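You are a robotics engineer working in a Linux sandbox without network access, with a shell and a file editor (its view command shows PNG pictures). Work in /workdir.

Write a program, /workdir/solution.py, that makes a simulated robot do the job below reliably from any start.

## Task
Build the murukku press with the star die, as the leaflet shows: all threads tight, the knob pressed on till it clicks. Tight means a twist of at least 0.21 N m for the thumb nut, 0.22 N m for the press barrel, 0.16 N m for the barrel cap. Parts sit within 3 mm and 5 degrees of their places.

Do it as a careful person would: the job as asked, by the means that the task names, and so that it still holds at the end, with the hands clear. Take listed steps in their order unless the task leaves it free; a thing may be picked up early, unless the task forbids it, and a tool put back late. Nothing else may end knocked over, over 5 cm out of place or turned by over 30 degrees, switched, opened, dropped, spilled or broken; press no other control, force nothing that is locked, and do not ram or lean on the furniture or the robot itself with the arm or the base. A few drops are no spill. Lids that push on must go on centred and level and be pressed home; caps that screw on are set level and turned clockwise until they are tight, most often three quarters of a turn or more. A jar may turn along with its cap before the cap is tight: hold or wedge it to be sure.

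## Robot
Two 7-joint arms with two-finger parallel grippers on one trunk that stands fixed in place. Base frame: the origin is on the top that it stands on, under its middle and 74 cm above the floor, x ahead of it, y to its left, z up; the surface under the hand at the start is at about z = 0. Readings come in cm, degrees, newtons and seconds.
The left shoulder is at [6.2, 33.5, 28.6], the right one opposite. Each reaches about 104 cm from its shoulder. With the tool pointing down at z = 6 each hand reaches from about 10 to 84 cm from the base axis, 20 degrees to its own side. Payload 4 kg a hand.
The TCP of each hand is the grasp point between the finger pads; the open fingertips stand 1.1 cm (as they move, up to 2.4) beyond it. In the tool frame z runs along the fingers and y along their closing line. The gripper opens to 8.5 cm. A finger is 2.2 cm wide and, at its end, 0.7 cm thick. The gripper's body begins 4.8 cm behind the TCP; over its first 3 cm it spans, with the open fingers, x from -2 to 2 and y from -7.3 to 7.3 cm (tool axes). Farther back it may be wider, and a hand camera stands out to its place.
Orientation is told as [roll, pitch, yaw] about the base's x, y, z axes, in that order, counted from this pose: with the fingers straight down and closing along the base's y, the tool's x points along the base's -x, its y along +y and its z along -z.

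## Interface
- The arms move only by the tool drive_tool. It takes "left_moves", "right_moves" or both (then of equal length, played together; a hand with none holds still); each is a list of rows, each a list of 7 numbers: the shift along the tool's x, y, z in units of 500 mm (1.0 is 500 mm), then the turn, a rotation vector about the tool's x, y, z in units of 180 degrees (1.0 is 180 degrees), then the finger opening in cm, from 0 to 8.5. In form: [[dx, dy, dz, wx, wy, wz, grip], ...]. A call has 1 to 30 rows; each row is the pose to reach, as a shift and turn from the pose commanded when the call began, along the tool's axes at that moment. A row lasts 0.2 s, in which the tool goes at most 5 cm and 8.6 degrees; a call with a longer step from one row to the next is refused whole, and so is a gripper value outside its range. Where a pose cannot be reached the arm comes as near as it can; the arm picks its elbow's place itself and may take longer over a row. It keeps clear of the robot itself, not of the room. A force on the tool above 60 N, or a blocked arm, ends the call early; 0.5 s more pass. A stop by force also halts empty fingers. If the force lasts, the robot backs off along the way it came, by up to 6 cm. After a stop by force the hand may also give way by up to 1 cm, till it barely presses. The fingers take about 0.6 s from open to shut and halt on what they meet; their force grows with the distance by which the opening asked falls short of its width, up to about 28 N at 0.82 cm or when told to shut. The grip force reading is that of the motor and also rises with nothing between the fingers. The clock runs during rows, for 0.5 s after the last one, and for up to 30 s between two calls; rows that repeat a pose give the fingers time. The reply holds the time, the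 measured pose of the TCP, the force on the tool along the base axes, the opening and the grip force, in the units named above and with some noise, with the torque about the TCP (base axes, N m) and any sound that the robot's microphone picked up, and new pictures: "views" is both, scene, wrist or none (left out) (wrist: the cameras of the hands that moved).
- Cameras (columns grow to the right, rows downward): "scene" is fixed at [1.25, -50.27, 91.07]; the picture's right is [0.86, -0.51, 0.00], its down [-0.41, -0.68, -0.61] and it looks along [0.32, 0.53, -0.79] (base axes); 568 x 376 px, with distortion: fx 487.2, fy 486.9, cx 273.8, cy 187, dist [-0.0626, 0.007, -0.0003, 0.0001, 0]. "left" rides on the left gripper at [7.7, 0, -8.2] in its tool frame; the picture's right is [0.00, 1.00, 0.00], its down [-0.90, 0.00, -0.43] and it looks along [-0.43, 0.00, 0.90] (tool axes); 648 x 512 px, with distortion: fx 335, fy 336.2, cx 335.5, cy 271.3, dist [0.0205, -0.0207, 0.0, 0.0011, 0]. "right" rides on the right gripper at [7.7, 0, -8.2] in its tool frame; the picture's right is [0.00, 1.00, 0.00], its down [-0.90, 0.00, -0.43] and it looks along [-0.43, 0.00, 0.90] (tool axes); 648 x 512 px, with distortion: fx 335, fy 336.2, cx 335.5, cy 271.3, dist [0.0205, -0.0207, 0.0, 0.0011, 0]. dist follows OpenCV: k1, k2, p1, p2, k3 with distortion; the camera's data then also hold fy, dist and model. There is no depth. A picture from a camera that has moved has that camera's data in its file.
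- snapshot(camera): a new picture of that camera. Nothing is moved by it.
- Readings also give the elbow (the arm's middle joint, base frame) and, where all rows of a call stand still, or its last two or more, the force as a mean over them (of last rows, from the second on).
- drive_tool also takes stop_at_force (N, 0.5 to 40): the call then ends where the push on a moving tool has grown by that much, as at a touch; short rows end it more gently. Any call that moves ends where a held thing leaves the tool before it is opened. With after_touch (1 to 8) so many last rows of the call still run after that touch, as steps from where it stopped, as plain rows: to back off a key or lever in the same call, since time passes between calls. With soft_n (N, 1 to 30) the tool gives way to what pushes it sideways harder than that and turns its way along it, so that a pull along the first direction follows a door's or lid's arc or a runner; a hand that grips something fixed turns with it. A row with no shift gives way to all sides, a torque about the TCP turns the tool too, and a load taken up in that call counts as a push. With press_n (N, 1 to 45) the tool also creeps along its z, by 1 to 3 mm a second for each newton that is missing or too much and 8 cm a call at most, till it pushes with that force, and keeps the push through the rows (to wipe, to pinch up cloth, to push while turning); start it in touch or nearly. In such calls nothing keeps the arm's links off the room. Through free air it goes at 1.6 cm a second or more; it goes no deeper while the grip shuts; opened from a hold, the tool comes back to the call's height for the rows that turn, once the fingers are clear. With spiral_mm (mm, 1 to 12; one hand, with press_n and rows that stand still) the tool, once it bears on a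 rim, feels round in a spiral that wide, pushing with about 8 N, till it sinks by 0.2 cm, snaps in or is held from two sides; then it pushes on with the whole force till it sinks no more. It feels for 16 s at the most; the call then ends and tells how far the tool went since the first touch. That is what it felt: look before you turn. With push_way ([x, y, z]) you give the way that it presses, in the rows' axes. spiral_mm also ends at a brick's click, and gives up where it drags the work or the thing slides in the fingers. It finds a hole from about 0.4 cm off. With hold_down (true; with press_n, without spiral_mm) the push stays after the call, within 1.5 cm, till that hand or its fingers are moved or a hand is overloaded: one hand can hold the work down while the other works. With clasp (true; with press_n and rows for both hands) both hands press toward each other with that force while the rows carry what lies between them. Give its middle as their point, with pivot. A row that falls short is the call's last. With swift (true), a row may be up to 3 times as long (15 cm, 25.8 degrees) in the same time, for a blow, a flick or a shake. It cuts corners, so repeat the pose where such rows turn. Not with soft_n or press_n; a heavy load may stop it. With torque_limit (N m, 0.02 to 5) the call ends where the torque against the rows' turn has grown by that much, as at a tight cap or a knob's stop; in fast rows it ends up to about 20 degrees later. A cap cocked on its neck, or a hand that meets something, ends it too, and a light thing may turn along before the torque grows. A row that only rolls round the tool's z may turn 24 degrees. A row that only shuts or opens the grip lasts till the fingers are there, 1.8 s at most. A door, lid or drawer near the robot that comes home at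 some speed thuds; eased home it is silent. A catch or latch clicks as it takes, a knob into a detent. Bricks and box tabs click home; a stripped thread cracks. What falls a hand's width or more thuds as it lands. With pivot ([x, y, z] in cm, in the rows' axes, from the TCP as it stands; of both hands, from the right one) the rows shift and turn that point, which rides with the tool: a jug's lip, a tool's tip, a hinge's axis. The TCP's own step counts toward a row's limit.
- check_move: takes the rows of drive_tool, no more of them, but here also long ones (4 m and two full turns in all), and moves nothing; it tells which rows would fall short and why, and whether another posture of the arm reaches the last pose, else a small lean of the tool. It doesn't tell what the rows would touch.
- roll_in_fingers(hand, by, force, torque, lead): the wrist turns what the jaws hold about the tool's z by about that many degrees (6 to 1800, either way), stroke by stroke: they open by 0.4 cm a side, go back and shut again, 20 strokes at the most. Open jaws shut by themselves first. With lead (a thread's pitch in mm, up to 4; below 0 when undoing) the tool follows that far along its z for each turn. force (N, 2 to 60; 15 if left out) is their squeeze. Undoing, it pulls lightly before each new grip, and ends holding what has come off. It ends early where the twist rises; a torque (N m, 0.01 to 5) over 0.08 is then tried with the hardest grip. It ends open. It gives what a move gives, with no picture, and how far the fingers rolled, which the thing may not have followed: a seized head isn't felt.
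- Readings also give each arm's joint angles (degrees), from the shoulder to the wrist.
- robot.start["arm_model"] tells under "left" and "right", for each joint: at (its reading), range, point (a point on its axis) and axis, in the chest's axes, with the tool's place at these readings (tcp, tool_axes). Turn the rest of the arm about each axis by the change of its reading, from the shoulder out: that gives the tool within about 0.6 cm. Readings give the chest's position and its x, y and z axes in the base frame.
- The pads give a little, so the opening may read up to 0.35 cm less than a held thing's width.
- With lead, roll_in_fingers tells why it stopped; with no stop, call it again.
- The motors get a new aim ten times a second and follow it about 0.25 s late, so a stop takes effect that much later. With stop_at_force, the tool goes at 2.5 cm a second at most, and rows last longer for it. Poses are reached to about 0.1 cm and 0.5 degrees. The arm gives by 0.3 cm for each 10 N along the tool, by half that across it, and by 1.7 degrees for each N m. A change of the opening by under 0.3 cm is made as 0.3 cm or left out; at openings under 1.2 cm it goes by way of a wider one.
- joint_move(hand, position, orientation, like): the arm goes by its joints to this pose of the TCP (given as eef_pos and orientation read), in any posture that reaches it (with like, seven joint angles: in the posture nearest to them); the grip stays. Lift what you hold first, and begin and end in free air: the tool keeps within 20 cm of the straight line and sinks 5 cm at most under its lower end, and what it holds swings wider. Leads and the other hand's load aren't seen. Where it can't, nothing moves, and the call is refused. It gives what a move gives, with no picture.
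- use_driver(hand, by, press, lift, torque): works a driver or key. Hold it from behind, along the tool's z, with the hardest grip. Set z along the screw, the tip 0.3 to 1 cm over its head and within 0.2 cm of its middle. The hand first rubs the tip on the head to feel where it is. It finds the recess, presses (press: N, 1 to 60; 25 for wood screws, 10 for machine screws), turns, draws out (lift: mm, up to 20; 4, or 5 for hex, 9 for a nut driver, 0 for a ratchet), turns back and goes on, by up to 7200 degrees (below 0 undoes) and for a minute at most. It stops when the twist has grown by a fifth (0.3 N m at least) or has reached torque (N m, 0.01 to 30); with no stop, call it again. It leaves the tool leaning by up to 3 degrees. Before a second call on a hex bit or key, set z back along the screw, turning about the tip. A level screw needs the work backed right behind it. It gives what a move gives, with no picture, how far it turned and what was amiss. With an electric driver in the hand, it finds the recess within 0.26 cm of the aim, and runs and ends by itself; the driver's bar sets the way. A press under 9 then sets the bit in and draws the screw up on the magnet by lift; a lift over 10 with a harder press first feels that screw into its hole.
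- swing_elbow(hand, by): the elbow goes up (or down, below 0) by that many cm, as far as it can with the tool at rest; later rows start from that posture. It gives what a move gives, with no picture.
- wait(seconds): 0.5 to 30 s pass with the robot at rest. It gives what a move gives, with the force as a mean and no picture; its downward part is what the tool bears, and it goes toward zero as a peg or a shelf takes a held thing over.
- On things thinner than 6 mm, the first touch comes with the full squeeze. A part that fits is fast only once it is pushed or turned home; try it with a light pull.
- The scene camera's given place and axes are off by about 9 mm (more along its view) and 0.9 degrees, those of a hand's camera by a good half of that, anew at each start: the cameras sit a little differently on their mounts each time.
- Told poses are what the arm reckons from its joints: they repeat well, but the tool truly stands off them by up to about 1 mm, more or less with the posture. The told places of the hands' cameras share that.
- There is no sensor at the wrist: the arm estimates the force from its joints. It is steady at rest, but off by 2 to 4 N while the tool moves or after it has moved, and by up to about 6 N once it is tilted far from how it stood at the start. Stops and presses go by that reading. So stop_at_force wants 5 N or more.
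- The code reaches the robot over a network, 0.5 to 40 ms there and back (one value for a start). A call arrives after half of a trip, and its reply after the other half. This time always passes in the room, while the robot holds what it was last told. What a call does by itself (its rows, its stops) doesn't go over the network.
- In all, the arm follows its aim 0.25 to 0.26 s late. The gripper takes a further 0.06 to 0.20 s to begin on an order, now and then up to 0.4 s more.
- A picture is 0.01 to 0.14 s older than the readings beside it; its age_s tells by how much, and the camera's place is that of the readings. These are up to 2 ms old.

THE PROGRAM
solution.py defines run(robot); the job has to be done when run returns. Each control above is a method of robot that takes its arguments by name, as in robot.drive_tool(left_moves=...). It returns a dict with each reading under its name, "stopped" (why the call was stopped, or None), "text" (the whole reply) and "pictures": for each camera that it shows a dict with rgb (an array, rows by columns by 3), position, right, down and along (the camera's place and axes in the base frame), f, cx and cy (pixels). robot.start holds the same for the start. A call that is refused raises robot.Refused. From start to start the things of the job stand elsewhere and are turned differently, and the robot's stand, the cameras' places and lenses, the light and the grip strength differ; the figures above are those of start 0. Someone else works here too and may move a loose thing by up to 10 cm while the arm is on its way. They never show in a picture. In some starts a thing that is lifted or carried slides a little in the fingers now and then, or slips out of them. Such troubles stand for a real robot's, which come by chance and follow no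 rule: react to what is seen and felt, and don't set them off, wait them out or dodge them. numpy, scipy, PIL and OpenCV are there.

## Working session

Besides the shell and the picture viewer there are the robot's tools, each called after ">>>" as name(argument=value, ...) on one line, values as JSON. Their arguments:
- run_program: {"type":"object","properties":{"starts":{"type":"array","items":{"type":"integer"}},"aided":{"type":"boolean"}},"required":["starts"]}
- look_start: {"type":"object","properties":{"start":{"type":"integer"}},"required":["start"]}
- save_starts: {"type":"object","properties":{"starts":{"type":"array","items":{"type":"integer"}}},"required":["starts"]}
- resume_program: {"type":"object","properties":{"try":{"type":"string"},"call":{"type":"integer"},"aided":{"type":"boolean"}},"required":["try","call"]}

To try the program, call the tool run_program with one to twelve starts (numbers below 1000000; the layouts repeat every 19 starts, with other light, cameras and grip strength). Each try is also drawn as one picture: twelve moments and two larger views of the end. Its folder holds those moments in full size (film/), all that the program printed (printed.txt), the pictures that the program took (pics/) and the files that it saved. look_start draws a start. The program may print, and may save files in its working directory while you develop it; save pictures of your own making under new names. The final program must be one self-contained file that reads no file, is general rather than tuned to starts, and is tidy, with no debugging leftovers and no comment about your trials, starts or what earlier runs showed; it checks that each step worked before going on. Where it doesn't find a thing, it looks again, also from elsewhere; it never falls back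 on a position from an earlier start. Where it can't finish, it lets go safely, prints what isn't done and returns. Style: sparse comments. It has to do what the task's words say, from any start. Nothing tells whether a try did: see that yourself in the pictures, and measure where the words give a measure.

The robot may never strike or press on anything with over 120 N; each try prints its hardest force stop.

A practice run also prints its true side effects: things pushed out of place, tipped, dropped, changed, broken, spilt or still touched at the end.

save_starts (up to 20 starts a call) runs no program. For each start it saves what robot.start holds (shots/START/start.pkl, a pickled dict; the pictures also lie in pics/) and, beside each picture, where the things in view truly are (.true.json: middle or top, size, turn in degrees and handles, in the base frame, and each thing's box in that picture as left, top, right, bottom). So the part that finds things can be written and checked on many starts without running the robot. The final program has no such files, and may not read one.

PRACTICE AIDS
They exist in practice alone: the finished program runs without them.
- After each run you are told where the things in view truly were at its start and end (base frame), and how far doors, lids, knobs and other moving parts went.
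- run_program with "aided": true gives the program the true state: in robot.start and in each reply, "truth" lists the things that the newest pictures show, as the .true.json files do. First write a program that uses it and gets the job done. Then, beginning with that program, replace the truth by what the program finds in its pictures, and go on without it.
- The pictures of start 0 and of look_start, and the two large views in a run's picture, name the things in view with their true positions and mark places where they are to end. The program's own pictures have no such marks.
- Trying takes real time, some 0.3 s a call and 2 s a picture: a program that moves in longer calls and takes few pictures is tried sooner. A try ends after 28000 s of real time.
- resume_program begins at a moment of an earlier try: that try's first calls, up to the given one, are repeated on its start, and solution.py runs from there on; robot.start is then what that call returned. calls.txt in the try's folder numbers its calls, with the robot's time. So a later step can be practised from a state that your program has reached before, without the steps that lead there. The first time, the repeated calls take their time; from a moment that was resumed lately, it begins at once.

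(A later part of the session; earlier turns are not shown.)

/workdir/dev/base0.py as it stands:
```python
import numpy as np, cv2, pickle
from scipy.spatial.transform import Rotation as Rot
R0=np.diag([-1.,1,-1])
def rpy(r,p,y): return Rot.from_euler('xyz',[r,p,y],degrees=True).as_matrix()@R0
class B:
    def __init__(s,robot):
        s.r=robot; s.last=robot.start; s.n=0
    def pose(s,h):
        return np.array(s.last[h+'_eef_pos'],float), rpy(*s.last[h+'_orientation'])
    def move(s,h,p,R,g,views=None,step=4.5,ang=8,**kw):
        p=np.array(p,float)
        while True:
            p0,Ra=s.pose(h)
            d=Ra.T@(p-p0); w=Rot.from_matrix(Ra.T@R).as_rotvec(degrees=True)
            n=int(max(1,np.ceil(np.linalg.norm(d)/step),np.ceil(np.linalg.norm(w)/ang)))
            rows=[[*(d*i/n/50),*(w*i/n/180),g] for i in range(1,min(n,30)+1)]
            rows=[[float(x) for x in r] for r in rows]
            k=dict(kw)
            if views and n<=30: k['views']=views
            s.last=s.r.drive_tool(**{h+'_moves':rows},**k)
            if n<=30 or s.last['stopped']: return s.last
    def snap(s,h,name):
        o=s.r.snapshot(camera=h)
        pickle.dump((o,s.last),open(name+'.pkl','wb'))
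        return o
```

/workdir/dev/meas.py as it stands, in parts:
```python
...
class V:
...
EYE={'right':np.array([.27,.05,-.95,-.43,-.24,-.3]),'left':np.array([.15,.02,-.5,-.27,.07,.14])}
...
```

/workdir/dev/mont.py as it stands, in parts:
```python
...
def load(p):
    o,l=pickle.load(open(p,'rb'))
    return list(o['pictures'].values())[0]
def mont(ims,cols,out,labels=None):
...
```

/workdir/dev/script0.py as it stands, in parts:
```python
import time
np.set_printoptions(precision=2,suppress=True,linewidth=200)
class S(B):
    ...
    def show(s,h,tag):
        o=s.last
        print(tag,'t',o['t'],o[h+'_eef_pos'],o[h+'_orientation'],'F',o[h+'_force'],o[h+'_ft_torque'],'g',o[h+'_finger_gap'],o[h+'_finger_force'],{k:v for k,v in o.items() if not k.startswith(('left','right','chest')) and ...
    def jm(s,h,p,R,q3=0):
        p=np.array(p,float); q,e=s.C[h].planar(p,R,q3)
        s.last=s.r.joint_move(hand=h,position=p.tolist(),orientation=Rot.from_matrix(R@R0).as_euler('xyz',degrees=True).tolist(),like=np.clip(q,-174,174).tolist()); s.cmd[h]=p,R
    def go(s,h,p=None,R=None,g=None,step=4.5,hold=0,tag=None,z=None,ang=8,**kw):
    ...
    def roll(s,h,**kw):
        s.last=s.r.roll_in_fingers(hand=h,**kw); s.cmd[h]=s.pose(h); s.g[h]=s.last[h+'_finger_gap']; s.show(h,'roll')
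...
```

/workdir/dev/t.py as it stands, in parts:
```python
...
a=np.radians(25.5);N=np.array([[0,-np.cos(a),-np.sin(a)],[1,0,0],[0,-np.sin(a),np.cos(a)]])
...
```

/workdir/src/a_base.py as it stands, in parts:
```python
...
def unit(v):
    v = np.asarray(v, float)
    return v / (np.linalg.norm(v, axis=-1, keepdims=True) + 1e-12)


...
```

```bash
cd /workdir
cat dev/base0.py dev/kin0.py dev/script0.py > solution.py; cat >> solution.py <<'E'
def run(robot):
    b=S(robot); h='left'
    b.go(h,z=16); b.jm(h,[39,-3,16],rpy(0,0,230)); b.go(h,z=10.35)
    def nut():
        t=robot.snapshot(camera=h)['truth']; t=t['things'] if isinstance(t,dict) else t
        print('   NUT',[(a['centre'],a['yaw']) for a in t if a['name']=='thumb nut' and a['centre'][2]>3])
    b.roll(h,by=1080,lead=1.25,torque=0.1); nut()
    for tq in (0.1,0.2,0.2,0.3,0.4,0.4,0.5,0.65,0.8,1.0,1.3,1.7):
        print(tq); b.roll(h,by=120,lead=1.25,torque=tq); nut()
E
```

```text
(no output)
```

>>> resume_program(try="005_start0", call=29, aided=true)

```text
start 0: the program ran to its end; ended at 407 s after 29 calls; force stops 0; side effects: none; picture: runs/007_start0/film.png
truly, at the start (base frame, cm): press yoke middle [30.5, 21.7, 1.1], turned -46.0 degrees; star die middle [53.9, 9.8, 2.9], turned -90.0 degrees; plunger middle [58.6, -43.1, 6.1], turned 67.0 degrees; thumb nut middle [43.5, 16.9, 0.8], turned 69.0 degrees; thumb nut middle [50.5, -2.3, 0.8], turned 18.0 degrees; press barrel middle [53.4, -14.7, 2.4], turned -88.0 degrees; barrel cap middle [29.7, -15.1, 1.1], turned 81.0 degrees; plunger knob middle [41.5, -38.1, 2.0], turned 154.0 degrees; press leaflet middle [68.4, -10.9, 13.3], turned -91.0 degrees; noodle die middle [53.9, 17.8, 2.9], turned -90.0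 degrees; die rest middle [53.9, 13.8, 1.3], turned -90.0 degrees; murukku tray middle [55.0, -60.0, 1.1], turned -2.0 degrees
truly, at the end (base frame, cm): press yoke middle [39.0, -10.0, 7.3], turned -90.0 degrees; star die middle [53.9, 9.8, 2.9], turned -90.0 degrees; plunger middle [58.6, -43.1, 6.1], turned 67.0 degrees; thumb nut middle [39.0, -3.0, 8.1], turned 62.0 degrees; thumb nut middle [50.5, -2.3, 0.8], turned 18.0 degrees; press barrel middle [53.4, -14.7, 2.4], turned -88.0 degrees; barrel cap middle [29.7, -15.1, 1.1], turned 81.0 degrees; plunger knob middle [41.5, -38.1, 2.0], turned 154.0 degrees; die rest middle [53.9, 13.8, 1.3], turned -90.0 degrees; press leaflet middle [68.4, -10.9, 13.3], turned -91.0 degrees; murukku tray middle [55.0, -60.0, 1.1], turned -2.0 degrees
-1.3] [0.34, 0.11, 0.02] g 4.44 0.0 {'stopped': 'the twist at the wrist rose to the torque asked for', 'strokes': 2}
   NUT [([39.0, -3.0, 8.1], 66.0)]
0.2
roll t 253.7 [39.02, -3.0, 10.0] [0.3, -0.4, 109.9] F [-1.0, -0.6, -1.6] [0.28, -0.39, -0.15] g 4.44 0.1 {'stopped': 'the twist at the wrist rose to the torque asked for', 'strokes': 2}
   NUT [([39.0, -3.0, 8.1], 65.0)]
0.2
roll t 264.8 [39.02, -3.0, 9.99] [0.2, -0.5, 109.8] F [-0.4, 0.8, -1.5] [0.04, 0.07, 0.11] g 4.44 0.1 {'stopped': 'the twist at the wrist rose to the torque asked for', 'fingers rolled': 1.0, 'strokes': 2}
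   NUT [([39.0, -3.0, 8.1], 65.0)]
0.3
roll t 276.2 [39.01, -2.98, 9.96] [0.2, -0.6, 108.5] F [0.0, 0.1, -1.9] [0.02, -0.04, 0.13] g 4.44 0.0 {'stopped': 'the twist at the wrist rose to the torque asked for', 'fingers rolled': 1.0, 'strokes': 2}
   NUT [([39.0, -3.0, 8.1], 65.0)]
0.4
roll t 287.8 [38.99, -2.93, 9.84] [0.2, -0.7, 105.9] F [-0.9, 0.0, -1.3] [0.27, -0.16, 0.1] g 4.44 0.0 {'stopped': 'the twist at the wrist rose to the torque asked for', 'fingers rolled': 1.0, 'strokes': 2}
   NUT [([39.0, -3.0, 8.1], 64.0)]
0.4
roll t 299.1 [38.99, -2.94, 9.79] [0.2, -0.7, 106.4] F [-0.5, -0.1, -0.6] [-0.06, -0.05, 0.02] g 4.39 0.2 {'stopped': 'the twist at the wrist rose to the torque asked for', 'strokes': 2}
   NUT [([39.0, -3.0, 8.1], 64.0)]
0.5
roll t 307.2 [38.97, -2.98, 9.8] [0.5, 0.4, -13.6] F [0.3, -0.2, -1.6] [-0.01, 0.24, -0.03] g 4.39 0.2 {'fingers rolled': 120.0, 'strokes': 2}
   NUT [([39.0, -3.0, 8.1], 63.0)]
0.65
roll t 324.0 [39.17, -3.04, 9.79] [0.5, 0.5, -13.0] F [-0.6, 0.6, -1.2] [0.08, 0.05, 0.07] g 4.39 0.0 {'fingers rolled': 120.0, 'strokes': 2}
   NUT [([39.0, -3.0, 8.1], 63.0)]
0.8
roll t 349.1 [38.98, -2.97, 9.81] [0.2, 0.3, 0.0] F [-0.6, 0.5, -1.7] [-0.05, -0.02, 0.24] g 4.37 0.1 {'stopped': 'it turns too hard, or the strokes slip, at about 0.56 N m', 'fingers rolled': 80.0, 'strokes': 3}
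   NUT [([39.0, -3.0, 8.1], 62.0)]
1.0
roll t 363.9 [38.99, -2.96, 9.81] [0.1, 0.4, -59.4] F [0.0, -0.7, -1.2] [0.28, -0.05, -0.04] g 4.49 0.0 {'fingers rolled': 120.0, 'strokes': 2}
   NUT [([39.0, -3.0, 8.1], 62.0)]
1.3
roll t 385.4 [39.0, -2.97, 9.81] [0.0, 0.2, -59.0] F [-0.2, 0.3, -1.5] [0.0, 0.23, 0.15] g 4.49 0.1 {'fingers rolled': 120.0, 'strokes': 2}
   NUT [([39.0, -3.0, 8.1], 62.0)]
1.7
roll t 407.1 [38.99, -2.96, 9.83] [0.1, -0.2, -58.9] F [0.0, -0.2, -1.2] [0.08, 0.01, 0.09] g 4.49 0.0 {'fingers rolled': 120.0, 'strokes': 2}
   NUT [([39.0, -3.0, 8.1], 62.0)]
```

```bash
cd /workdir; cut -c1-420 runs/007*/printed.txt | head -16
```

```text
roll t 231.1 [39.03, -2.99, 10.03] [0.5, -0.3, 109.1] F [-0.5, 0.5, -0.6] [0.18, -0.15, 0.04] g 4.49 0.0 {'stopped': 'the twist at the wrist rose to the torque asked for', 'fingers rolled': 698.0, 'strokes': 6}
   NUT [([39.0, -3.0, 8.1], 69.0)]
0.1
roll t 242.4 [39.04, -3.03, 10.02] [0.4, -0.4, 110.0] F [1.1, -1.5, -1.3] [0.34, 0.11, 0.02] g 4.44 0.0 {'stopped': 'the twist at the wrist rose to the torque asked for', 'strokes': 2}
   NUT [([39.0, -3.0, 8.1], 66.0)]
0.2
roll t 253.7 [39.02, -3.0, 10.0] [0.3, -0.4, 109.9] F [-1.0, -0.6, -1.6] [0.28, -0.39, -0.15] g 4.44 0.1 {'stopped': 'the twist at the wrist rose to the torque asked for', 'strokes': 2}
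   NUT [([39.0, -3.0, 8.1], 65.0)]
0.2
roll t 264.8 [39.02, -3.0, 9.99] [0.2, -0.5, 109.8] F [-0.4, 0.8, -1.5] [0.04, 0.07, 0.11] g 4.44 0.1 {'stopped': 'the twist at the wrist rose to the torque asked for', 'fingers rolled': 1.0, 'strokes': 2}
   NUT [([39.0, -3.0, 8.1], 65.0)]
0.3
roll t 276.2 [39.01, -2.98, 9.96] [0.2, -0.6, 108.5] F [0.0, 0.1, -1.9] [0.02, -0.04, 0.13] g 4.44 0.0 {'stopped': 'the twist at the wrist rose to the torque asked for', 'fingers rolled': 1.0, 'strokes': 2}
   NUT [([39.0, -3.0, 8.1], 65.0)]
0.4
roll t 287.8 [38.99, -2.93, 9.84] [0.2, -0.7, 105.9] F [-0.9, 0.0, -1.3] [0.27, -0.16, 0.1] g 4.44 0.0 {'stopped': 'the twist at the wrist rose to the torque asked for', 'fingers rolled': 1.0, 'strokes': 2}
```

```bash
cd /workdir
sed -i "s/print(tag,'t',o\['t'\]/print(tag,'real',round(time.time()-T0),'t',o['t']/; s/^import time/import time; T0=time.time()/; s/k not in('t','text','pictures','truth') and v/k not in('t','text','pictures','truth') and not k.startswith('stopped in') and v/" dev/script0.py
cat dev/base0.py dev/kin0.py dev/script0.py > solution.py; cat >> solution.py <<'E'
def run(robot):
    b=S(robot); h='left'
    def truth(h,name,what):
        o=b.snap(h,name); t=o['truth']; t=t['things'] if isinstance(t,dict) else t
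        print('  ',name,[(a['centre'],a['yaw'],a['tilt'],a['foot_top_z']) for a in t if what in a['name']])
    b.go(h,z=16); b.jm(h,[53.9,9.78,14],rpy(0,0,0+10)); 
    b.go(h,z=4.8,g=6.2); b.go(h,g=0,tag='grip'); b.go(h,z=16); truth(h,'die_hand','star')
    b.go(h,[39,-10,16],rpy(0,0,90)); b.go(h,z=11.2,hold=1); truth(h,'die_above','star')
    b.go(h,z=10,step=.1,stop_at_force=5,tag='down'); truth(h,'die_down','star')
    b.go(h,g=5.8); b.go(h,z=16,tag='up'); truth(h,'die_in','star')
    b.go(h,[35,30,25],rpy(0,0,120),tag='park')
    h='right'
    R=rpy(0,45,-90); c=np.array([53.4,-14.7,2.4]); p=c-R[:,2]*0.3+[0,0,.3]
    b.jm(h,p+[-4,0,16],R); b.go(h,p+[0,0,6],g=6.5); truth(h,'bar_pre','press barrel'); b.go(h,p); b.go(h,g=0,tag='grip'); b.go(h,p+[-4,0,16]); truth(h,'bar_hand','press barrel')
    R2=rpy(0,-45,-90); c2=np.array([30,-27,3.75]); p2=c2+R2@R.T@(p-c)
    b.go(h,p2+[0,0,14],R2,tag='turned'); print(b.last[h+'_joint angles']); b.go(h,p2+[0,0,1]); b.go(h,p2-[0,0,.5],step=.1,stop_at_force=6,tag='down'); truth(h,'bar_down','press barrel')
    b.go(h,g=7); b.go(h,p2-R2[:,2]*6+[0,0,8]); b.jm(h,[30,-27,16],rpy(0,0,180)); truth(h,'bar_up','press barrel')
    t=[a for a in robot.snapshot(camera=h)['truth'] if a['name']=='press barrel'][0]['centre']
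    b.go(h,[t[0],t[1],16]); b.go(h,z=6.8); b.go(h,g=0,tag='grip'); b.go(h,z=19); truth(h,'bar_hand2','press barrel')
    b.go(h,[39,-10,19],rpy(0,0,190)); b.go(h,z=15.6,hold=1); truth(h,'bar_above','press barrel')
    b.go(h,z=14,step=.1,stop_at_force=6,tag='down'); truth(h,'bar_down2','press barrel')
    b.roll(h,by=1440,lead=2,torque=0.35); truth(h,'bar_tight','press barrel')
    b.go(h,z=24,g=7)
    b.go(h,[58.63,-43.12,24],rpy(0,0,180),g=3); truth(h,'pl_pre','plunger'); b.go(h,z=10.8); b.go(h,g=0,tag='grip'); b.go(h,z=28); truth(h,'pl_hand','plunger')
    b.go(h,[39,-10,28]); b.go(h,z=26.5,hold=1);truth(h,'pl_above','plunger')
    b.go(h,z=24.5,step=.1,stop_at_force=6,tag='down')
    if b.last['stopped']: b.go(h,hold=4,press_n=8,spiral_mm=3,tag='spiral')
    b.go(h,z=17.5,step=.4,stop_at_force=8,tag='down'); b.go(h,g=3); b.go(h,z=28); truth(h,'pl_in','plunger')
    b.go(h,[29.7,-15.1,28],g=7.2); b.go(h,z=2.2); b.go(h,g=0,tag='grip'); b.go(h,z=24); truth(h,'cap_hand','cap')
    b.go(h,[39,-10,24]); b.go(h,z=22.5,hold=1); truth(h,'cap_above','cap')
    b.go(h,z=15.8,step=.25,stop_at_force=6,tag='down'); truth(h,'cap_down','cap')
    if b.pose(h)[0][2]>17.6: b.go(h,hold=4,press_n=8,spiral_mm=3,tag='spiral'); b.go(h,z=15.8,step=.25,stop_at_force=6,tag='down')
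    b.roll(h,by=1440,lead=2,torque=0.3); truth(h,'cap_tight','cap')
    b.go(h,z=26,g=7.2); b.go(h,[41.47,-38.14,26],g=6); b.go(h,z=3.9); b.go(h,g=0,tag='grip'); b.go(h,z=26); truth(h,'kn_hand','knob')
    b.go(h,[39,-10,26]); b.go(h,z=24.2,hold=1); truth(h,'kn_above','knob')
    b.go(h,z=21.5,step=.1,stop_at_force=6,tag='down'); truth(h,'kn_down','knob')
    for f in (10,20,30,42):
        b.go(h,hold=8,press_n=f,tag='press%d'%f); truth(h,'kn_%d'%f,'knob')
    b.go(h,g=6); b.go(h,z=32); truth(h,'end','')
E
```

```text
(no output)
```

>>> resume_program(try="005_start0", call=29, aided=true)

```text
start 0: the program ran to its end; ended at 354 s after 92 calls; force stops 1, the hardest at 60 N; side effects: none; picture: runs/008_start0/film.png
truly, at the start (base frame, cm): press yoke middle [30.5, 21.7, 1.1], turned -46.0 degrees; star die middle [53.9, 9.8, 2.9], turned -90.0 degrees; plunger middle [58.6, -43.1, 6.1], turned 67.0 degrees; thumb nut middle [43.5, 16.9, 0.8], turned 69.0 degrees; thumb nut middle [50.5, -2.3, 0.8], turned 18.0 degrees; press barrel middle [53.4, -14.7, 2.4], turned -88.0 degrees; barrel cap middle [29.7, -15.1, 1.1], turned 81.0 degrees; plunger knob middle [41.5, -38.1, 2.0], turned 154.0 degrees; press leaflet middle [68.4, -10.9, 13.3], turned -91.0 degrees; noodle die middle [53.9, 17.8, 2.9], turned -90.0 degrees; die rest middle [53.9, 13.8, 1.3], turned -90.0 degrees; murukku tray middle [55.0, -60.0, 1.1], turned -2.0 degrees
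truly, at the end (base frame, cm): press yoke middle [39.0, -9.9, 7.3], turned -90.0 degrees; star die middle [39.1, -10.0, 7.4], turned -14.0 degrees; plunger middle [58.6, -43.1, 6.1], turned 67.0 degrees; thumb nut middle [39.0, -3.0, 8.4], turned 72.0 degrees; thumb nut middle [50.5, -2.3, 0.8], turned 18.0 degrees; press barrel middle [39.0, -9.9, 11.4], turned -100.0 degrees; barrel cap middle [29.7, -15.1, 1.1], turned 81.0 degrees; plunger knob middle [39.5, -15.2, 9.3], turned 153.0 degrees; dough basin middle [55.0, 40.0, 4.1], turned -90.0 degrees; noodle die middle [53.9, 17.8, 2.9], turned -90.0 degrees; press leaflet middle [68.4, -10.9, 13.3], turned -91.0 degrees; die rest middle [53.9, 13.8, 1.3], turned -90.0 degrees
.19, -0.18] g 0.0 18.1 {'stops so far': '1, the hardest at 60 N'}
   cap_hand [([29.7, -15.1, 1.1], 81.0, 0, [0.0, 2.2])]
   cap_above [([29.7, -15.1, 1.1], 81.0, 0, [0.0, 2.2])]
down real 669 t 321.3 [36.02, -54.32, 15.82] [-0.2, 0.2, -40.4] F [0.4, -0.6, 1.5] [0.23, 0.13, -0.1] g 0.0 22.8 {'stops so far': '1, the hardest at 60 N'}
   cap_down [([29.7, -15.1, 1.1], 81.0, 0, [0.0, 2.2])]
roll real 674 t 323.4 [36.03, -54.3, 15.83] [-0.2, 0.2, -40.3] F [0.4, -0.5, 1.4] [0.23, 0.14, -0.11] g 0.0 23.4 {'stopped': 'the jaws are shut, and hold nothing', 'stops so far': '1, the hardest at 60 N'}
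   cap_tight [([29.7, -15.1, 1.1], 81.0, 0, [0.0, 2.2])]
grip real 692 t 330.6 [41.48, -38.08, 3.9] [-0.2, 0.3, -40.3] F [0.0, -0.7, -0.3] [0.01, -0.02, -0.06] g 4.12 28.0 {'stops so far': '1, the hardest at 60 N'}
   kn_hand [([41.5, -38.1, 24.1], 154.0, 0, [22.1, 26.1])]
   kn_above [([39.4, -15.2, 22.2], 154.0, 0, [20.2, 24.2])]
down real 728 t 341.6 [39.4, -15.1, 21.4] [-0.1, 0.3, -39.9] F [0.3, -0.5, 0.9] [0.0, 0.18, -0.05] g 4.12 27.9 {'stops so far': '1, the hardest at 60 N'}
   kn_down [([39.4, -15.2, 19.5], 154.0, 0, [17.5, 21.5])]
press10 real 738 t 344.0 [39.4, -15.13, 18.92] [-0.1, 0.3, -39.9] F [1.3, 1.3, 1.9] [-0.19, 0.27, 0.07] g 4.12 27.3 {'stops so far': '1, the hardest at 60 N'}
   kn_10 [([39.4, -15.2, 17.0], 154.0, 0, [15.0, 19.0])]
press20 real 753 t 346.4 [39.37, -15.09, 14.92] [-0.1, 0.3, -39.9] F [-0.1, 1.0, 0.6] [-0.2, -0.07, -0.05] g 4.12 27.6 {'stops so far': '1, the hardest at 60 N'}
   kn_20 [([39.4, -15.1, 13.0], 154.0, 0, [11.0, 15.0])]
press30 real 769 t 348.8 [39.45, -15.13, 11.07] [0.3, 0.2, -39.8] F [-2.4, -4.4, 26.1] [0.31, 0.25, 0.1] g 4.12 27.8 {'stops so far': '1, the hardest at 60 N'}
   kn_30 [([39.5, -15.2, 9.3], 153.0, 1, [7.3, 11.3])]
press42 real 783 t 351.2 [39.48, -15.18, 10.96] [0.5, 0.5, -40.2] F [-5.8, -3.1, 41.1] [0.23, 0.33, -0.15] g 4.12 28.1 {'stops so far': '1, the hardest at 60 N'}
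   kn_42 [([39.5, -15.2, 9.3], 153.0, 0, [7.3, 11.3])]
   end [([39.0, -9.9, 7.3], -90.0, 0, [6.2, 8.3]), ([39.1, -10.0, 7.4], -14.0, 0, [7.1, 7.6]), ([58.6, -43.1, 6.1], 67.0, 0, [0.0, 12.2]), ([39.0, -3.0, 8.4], 72.0, 0, [7.6, 9.2]), ([50.5, -2.3, 0.8], 18.0, 0, [0.0, 1.6]), ([39.0, -9.9, 11.4], -100.0, 0, [7.7, 15.2]), ([29.7, -15.1, 1.1], 81.0, 0, [0.0, 2.2]), ([39.5, -15.2, 9.3], 153.0, 1, [7.3, 11.3]), ([55.0, 40.0, 4.1], -90.0, 0, [0.0, 8.1]), ([68.4, -10.9, 13.3], -91.0, 0, [0.0, 26.5]), ([53.9, 13.8, 1.3], -90.0, 0, [0.0, 2.6])]
```

```bash
cd /workdir; cut -c1-300 runs/008*/printed.txt | head -50
```

```text
grip real 165 t 166.4 [53.94, 9.79, 4.85] [-0.2, 0.1, 9.9] F [-0.6, -0.3, -1.7] [0.17, -0.07, 0.13] g 4.67 27.5 {}
   die_hand [([53.9, 9.9, 14.1], -90.0, 0, [13.8, 14.3])]
   die_above [([38.9, -9.9, 9.2], -10.0, 0, [8.9, 9.5])]
down real 199 t 174.1 [39.04, -10.03, 10.49] [0.0, -0.1, 89.8] F [0.4, 0.7, -0.2] [0.12, 0.15, 0.13] g 4.67 27.8 {'stopped': "stopped in row 11 (left hand): the force on the tool changed by as much as was asked; the commanded pose now lies on the row's line, as far along as the tool got"}
   die_down [([39.0, -10.0, 8.5], -10.0, 0, [8.2, 8.8])]
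up real 205 t 176.0 [38.95, -10.0, 16.06] [0.0, -0.1, 89.8] F [-0.2, -0.1, -0.8] [0.22, -0.12, 0.03] g 5.8 0.0 {}
   die_in [([39.1, -10.0, 7.4], -12.0, 0, [7.1, 7.6])]
park real 212 t 179.3 [35.06, 29.96, 24.98] [-0.1, -0.1, 120.0] F [-0.1, -0.3, -1.7] [0.13, 0.03, -0.08] g 5.8 0.1 {}
   bar_pre [([53.4, -14.7, 2.4], -88.0, 90, [0.0, 4.8])]
grip real 241 t 192.5 [53.43, -14.91, 2.91] [0.1, 45.0, -89.9] F [0.5, -1.9, 1.0] [0.12, 0.4, 0.03] g 4.81 27.6 {}
   bar_hand [([49.3, -14.7, 18.4], -1.0, 90, [16.0, 20.8])]
turned real 260 t 197.0 [29.97, -26.46, 17.97] [0.3, -45.2, -90.4] F [1.1, 0.1, -3.0] [0.03, 0.23, 0.01] g 4.81 27.4 {}
[60.4, 28.0, 14.4, 118.5, 24.6, 70.8, 28.2]
down real 275 t 201.6 [30.03, -26.49, 3.91] [0.2, -45.0, -90.3] F [0.2, 0.2, -2.0] [0.03, 0.06, 0.23] g 4.81 28.0 {'stopped': "stopped in row 14 (right hand): the force on the tool changed by as much as was asked; the commanded pose now lies on the row's line, as far along as the tool got"}
   bar_down [([30.0, -27.0, 3.8], 89.0, 0, [0.0, 7.5])]
   bar_up [([30.0, -27.0, 3.8], 89.0, 0, [0.0, 7.5])]
grip real 301 t 211.8 [29.99, -27.01, 6.79] [0.0, 0.2, 179.8] F [1.5, 1.3, 0.3] [-0.26, 0.08, -0.07] g 4.81 27.5 {}
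   bar_hand2 [([29.9, -27.0, 16.0], 89.0, 0, [12.2, 19.8])]
   bar_above [([38.8, -10.0, 12.5], 99.0, 0, [8.8, 16.3])]
down real 328 t 218.3 [39.05, -10.03, 14.99] [0.0, 0.2, -170.0] F [3.3, 0.1, -1.8] [0.01, 0.43, 0.03] g 4.81 28.1 {'stopped': "stopped in row 10 (right hand): the force on the tool changed by as much as was asked; the commanded pose now lies on the row's line, as far along as the tool got"}
   bar_down2 [([38.9, -10.0, 12.0], 99.0, 1, [8.2, 15.8])]
roll real 561 t 284.7 [39.01, -10.01, 14.45] [-0.3, -0.1, -10.1] F [-0.8, 1.7, 1.1] [-0.17, -0.06, 0.03] g 7.15 0.1 {'fingers rolled': 920.0, 'strokes': 6}
   bar_tight [([39.0, -10.0, 11.4], -101.0, 0, [7.7, 15.2])]
   pl_pre [([41.5, -38.1, 2.0], 154.0, 0, [0.0, 4.0])]
grip real 582 t 289.7 [42.49, -16.22, 10.71] [-0.2, -0.1, -40.8] F [1.1, -0.5, 0.1] [-0.01, 0.13, 0.04] g 0.0 22.7 {}
   pl_hand [([41.5, -38.1, 2.0], 154.0, 0, [0.0, 4.0])]
   pl_above [([58.6, -43.1, 6.1], 67.0, 0, [0.0, 12.2]), ([41.5, -38.1, 2.0], 154.0, 0, [0.0, 4.0])]
down real 610 t 300.4 [35.97, -54.2, 21.45] [-0.2, -0.2, -40.3] F [1.3, 0.0, 1.7] [-0.06, 0.39, 0.13] g 0.0 22.5 {}
down real 620 t 304.6 [35.98, -54.2, 14.45] [-0.2, -0.2, -40.3] F [1.6, 0.3, 1.9] [-0.17, 0.43, 0.01] g 0.0 22.9 {}
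   pl_in [([58.6, -43.1, 6.1], 67.0, 0, [0.0, 12.2]), ([41.5, -38.1, 2.0], 154.0, 0, [0.0, 4.0])]
grip real 647 t 312.2 [46.53, -56.68, 2.8] [-0.1, -0.2, -40.3] F [1.3, -1.2, 18.6] [0.19, 0.19, -0.18] g 0.0 18.1 {'stops so far': '1, the hardest at 60 N'}
   cap_hand [([29.7, -15.1, 1.1], 81.0, 0, [0.0, 2.2])]
   cap_above [([29.7, -15.1, 1.1], 81.0, 0, [0.0, 2.2])]
down real 669 t 321.3 [36.02, -54.32, 15.82] [-0.2, 0.2, -40.4] F [0.4, -0.6, 1.5] [0.23, 0.13, -0.1] g 0.0 22.8 {'stops so far': '1, the hardest at 60 N'}
   cap_down [([29.7, -15.1, 1.1], 81.0, 0, [0.0, 2.2])]
roll real 674 t 323.4 [36.03, -54.3, 15.83] [-0.2, 0.2, -40.3] F [0.4, -0.5, 1.4] [0.23, 0.14, -0.11] g 0.0 23.4 {'stopped': 'the jaws are shut, and hold nothing', 'stops so far': '1, the hardest at 60 N'}
   cap_tight [([29.7, -15.1, 1.1], 81.0, 0, [0.0, 2.2])]
grip real 692 t 330.6 [41.48, -38.08, 3.9] [-0.2, 0.3, -40.3] F [0.0, -0.7, -0.3] [0.01, -0.02, -0.06] g 4.12 28.0 {'stops so far': '1, the hardest at 60 N'}
   kn_hand [([41.5, -38.1, 24.1], 154.0, 0, [22.1, 26.1])]
   kn_above [([39.4, -15.2, 22.2], 154.0, 0, [20.2, 24.2])]
down real 728 t 341.6 [39.4, -15.1, 21.4] [-0.1, 0.3, -39.9] F [0.3, -0.5, 0.9] [0.0, 0.18, -0.05] g 4.12 27.9 {'stops so far': '1, the hardest at 60 N'}
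   kn_down [([39.4, -15.2, 19.5], 154.0, 0, [17.5, 21.5])]
press10 real 738 t 344.0 [39.4, -15.13, 18.92] [-0.1, 0.3, -39.9] F [1.3, 1.3, 1.9] [-0.19, 0.27, 0.07] g 4.12 27.3 {'stops so far': '1, the hardest at 60 N'}
   kn_10 [([39.4, -15.2, 17.0], 154.0, 0, [15.0, 19.0])]
press20 real 753 t 346.4 [39.37, -15.09, 14.92] [-0.1, 0.3, -39.9] F [-0.1, 1.0, 0.6] [-0.2, -0.07, -0.05] g 4.12 27.6 {'stops so far': '1, the hardest at 60 N'}
   kn_20 [([39.4, -15.1, 13.0], 154.0, 0, [11.0, 15.0])]
press30 real 769 t 348.8 [39.45, -15.13, 11.07] [0.3, 0.2, -39.8] F [-2.4, -4.4, 26.1] [0.31, 0.25, 0.1] g 4.12 27.8 {'stops so far': '1, the hardest at 60 N'}
   kn_30 [([39.5, -15.2, 9.3], 153.0, 1, [7.3, 11.3])]
press42 real 783 t 351.2 [39.48, -15.18, 10.96] [0.5, 0.5, -40.2] F [-5.8, -3.1, 41.1] [0.23, 0.33, -0.15] g 4.12 28.1 {'stops so far': '1, the hardest at 60 N'}
   kn_42 [([39.5, -15.2, 9.3], 153.0, 0, [7.3, 11.3])]
```

```bash
cd /workdir
cat > dev/t.py <<'E'
exec(open('dev/meas.py').read().split("if __name__")[0])
import json
def pr(pic,P):
    Xc=(np.array(P,float)-pic['position'])@np.c_[pic['right'],pic['down'],pic['along']]; x,y=Xc[:,0]/Xc[:,2],Xc[:,1]/Xc[:,2]; k1,k2,p1,p2,k3=pic['dist']; r=np.minimum(x*x+y*y,2); q=1+k1*r+k2*r*r
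    return np.c_[x*q*pic['f']+pic['cx'],y*q*pic['fy']+pic['cy']]
ims=[]
for s in (0,6,8,9,12,15,7,18):
    pic=pickle.load(open(f'shots/{s}/start.pkl','rb'))['pictures']['scene']; c=pr(pic,[[0,0,12]])[0]; f=2.2
    im=cv2.warpAffine((255*(pic['rgb'][...,::-1]/255.)**.6).astype(np.uint8),np.c_[np.eye(2)*f,230-c*f],(460,460),flags=cv2.INTER_CUBIC)
    def line(P,col): cv2.polylines(im,[np.round((pr(pic,P)-c)*f+230).astype(np.int32)],False,col,1,cv2.LINE_AA)
    t=np.linspace(0,6.29,30)
    line(np.c_[5*np.cos(t),5*np.sin(t),0*t],(0,255,255)); line([[0,0,0],[0,0,10],[0,0,40]],(0,255,0)); line([[0,0,0],[10,0,0]],(0,0,255))
    line([[4,3,11],[4,-3,11],[-12,-3,11],[-12,3,11],[4,3,11]],(255,0,255)); line([[0,0,10],[-20,0,60]],(255,255,0))
    ims.append(im)
mont(ims,4,'my/a.jpg',(0,6,8,9,12,15,7,18))
# leaflet corners by triangulation
def ray(v,uv):
    cam=v.cam(EYE[v.h]); d=cv2.undistortPoints(np.array([[uv]],float),np.array([[335,0,335.5],[0,336.2,271.3],[0,0,1]]),v.pic['dist'])[0,0]
    return cam.p,unit(cam.R@np.r_[d,1])
def tri(L):
    A=sum(np.eye(3)-np.outer(d,d) for p,d in L); return np.linalg.solve(A,sum((np.eye(3)-np.outer(d,d))@p for p,d in L))
v=[V(f'runs/002_start0/leaf{i}.pkl') for i in range(5)]
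un=lambda x,y:(647-(x/1.8+60),511-(y/1.8+150))
print('panel3 corner',tri([ray(v[1],un(752,149)),ray(v[2],un(1168-972,151))]))
print('7 corner',tri([ray(v[1],un(742,381)),ray(v[2],un(1170-972,381)),ray(v[4],un(739,688-652)),ray(v[3],un(1171-972,689-652))]))
print('bottom',tri([ray(v[4],un(725,1135-652)),ray(v[3],un(1168-972,1130-652))]))
for k,q in((1,(191,61)),(2,(1730-972,71))):
    p,d=ray(v[k],un(*q)); print('top',p+d*(26.5-p[2])/d[2])
for k,q in((4,(197,1143-652)),(3,(1699-972,1158-652))):
    p,d=ray(v[k],un(*q)); print('foot',p+d*(0.2-p[2])/d[2])
E
python3 dev/t.py
```

```text
panel3 corner [ 72.421 -11.077  23.666]
7 corner [ 68.021 -10.95   15.976]
bottom [ 59.044 -10.795   1.186]
top [73.859  9.905 26.5  ]
top [ 73.338 -32.044  26.5  ]
foot [59.201 10.324  0.2  ]
foot [ 58.548 -31.939   0.2  ]
```

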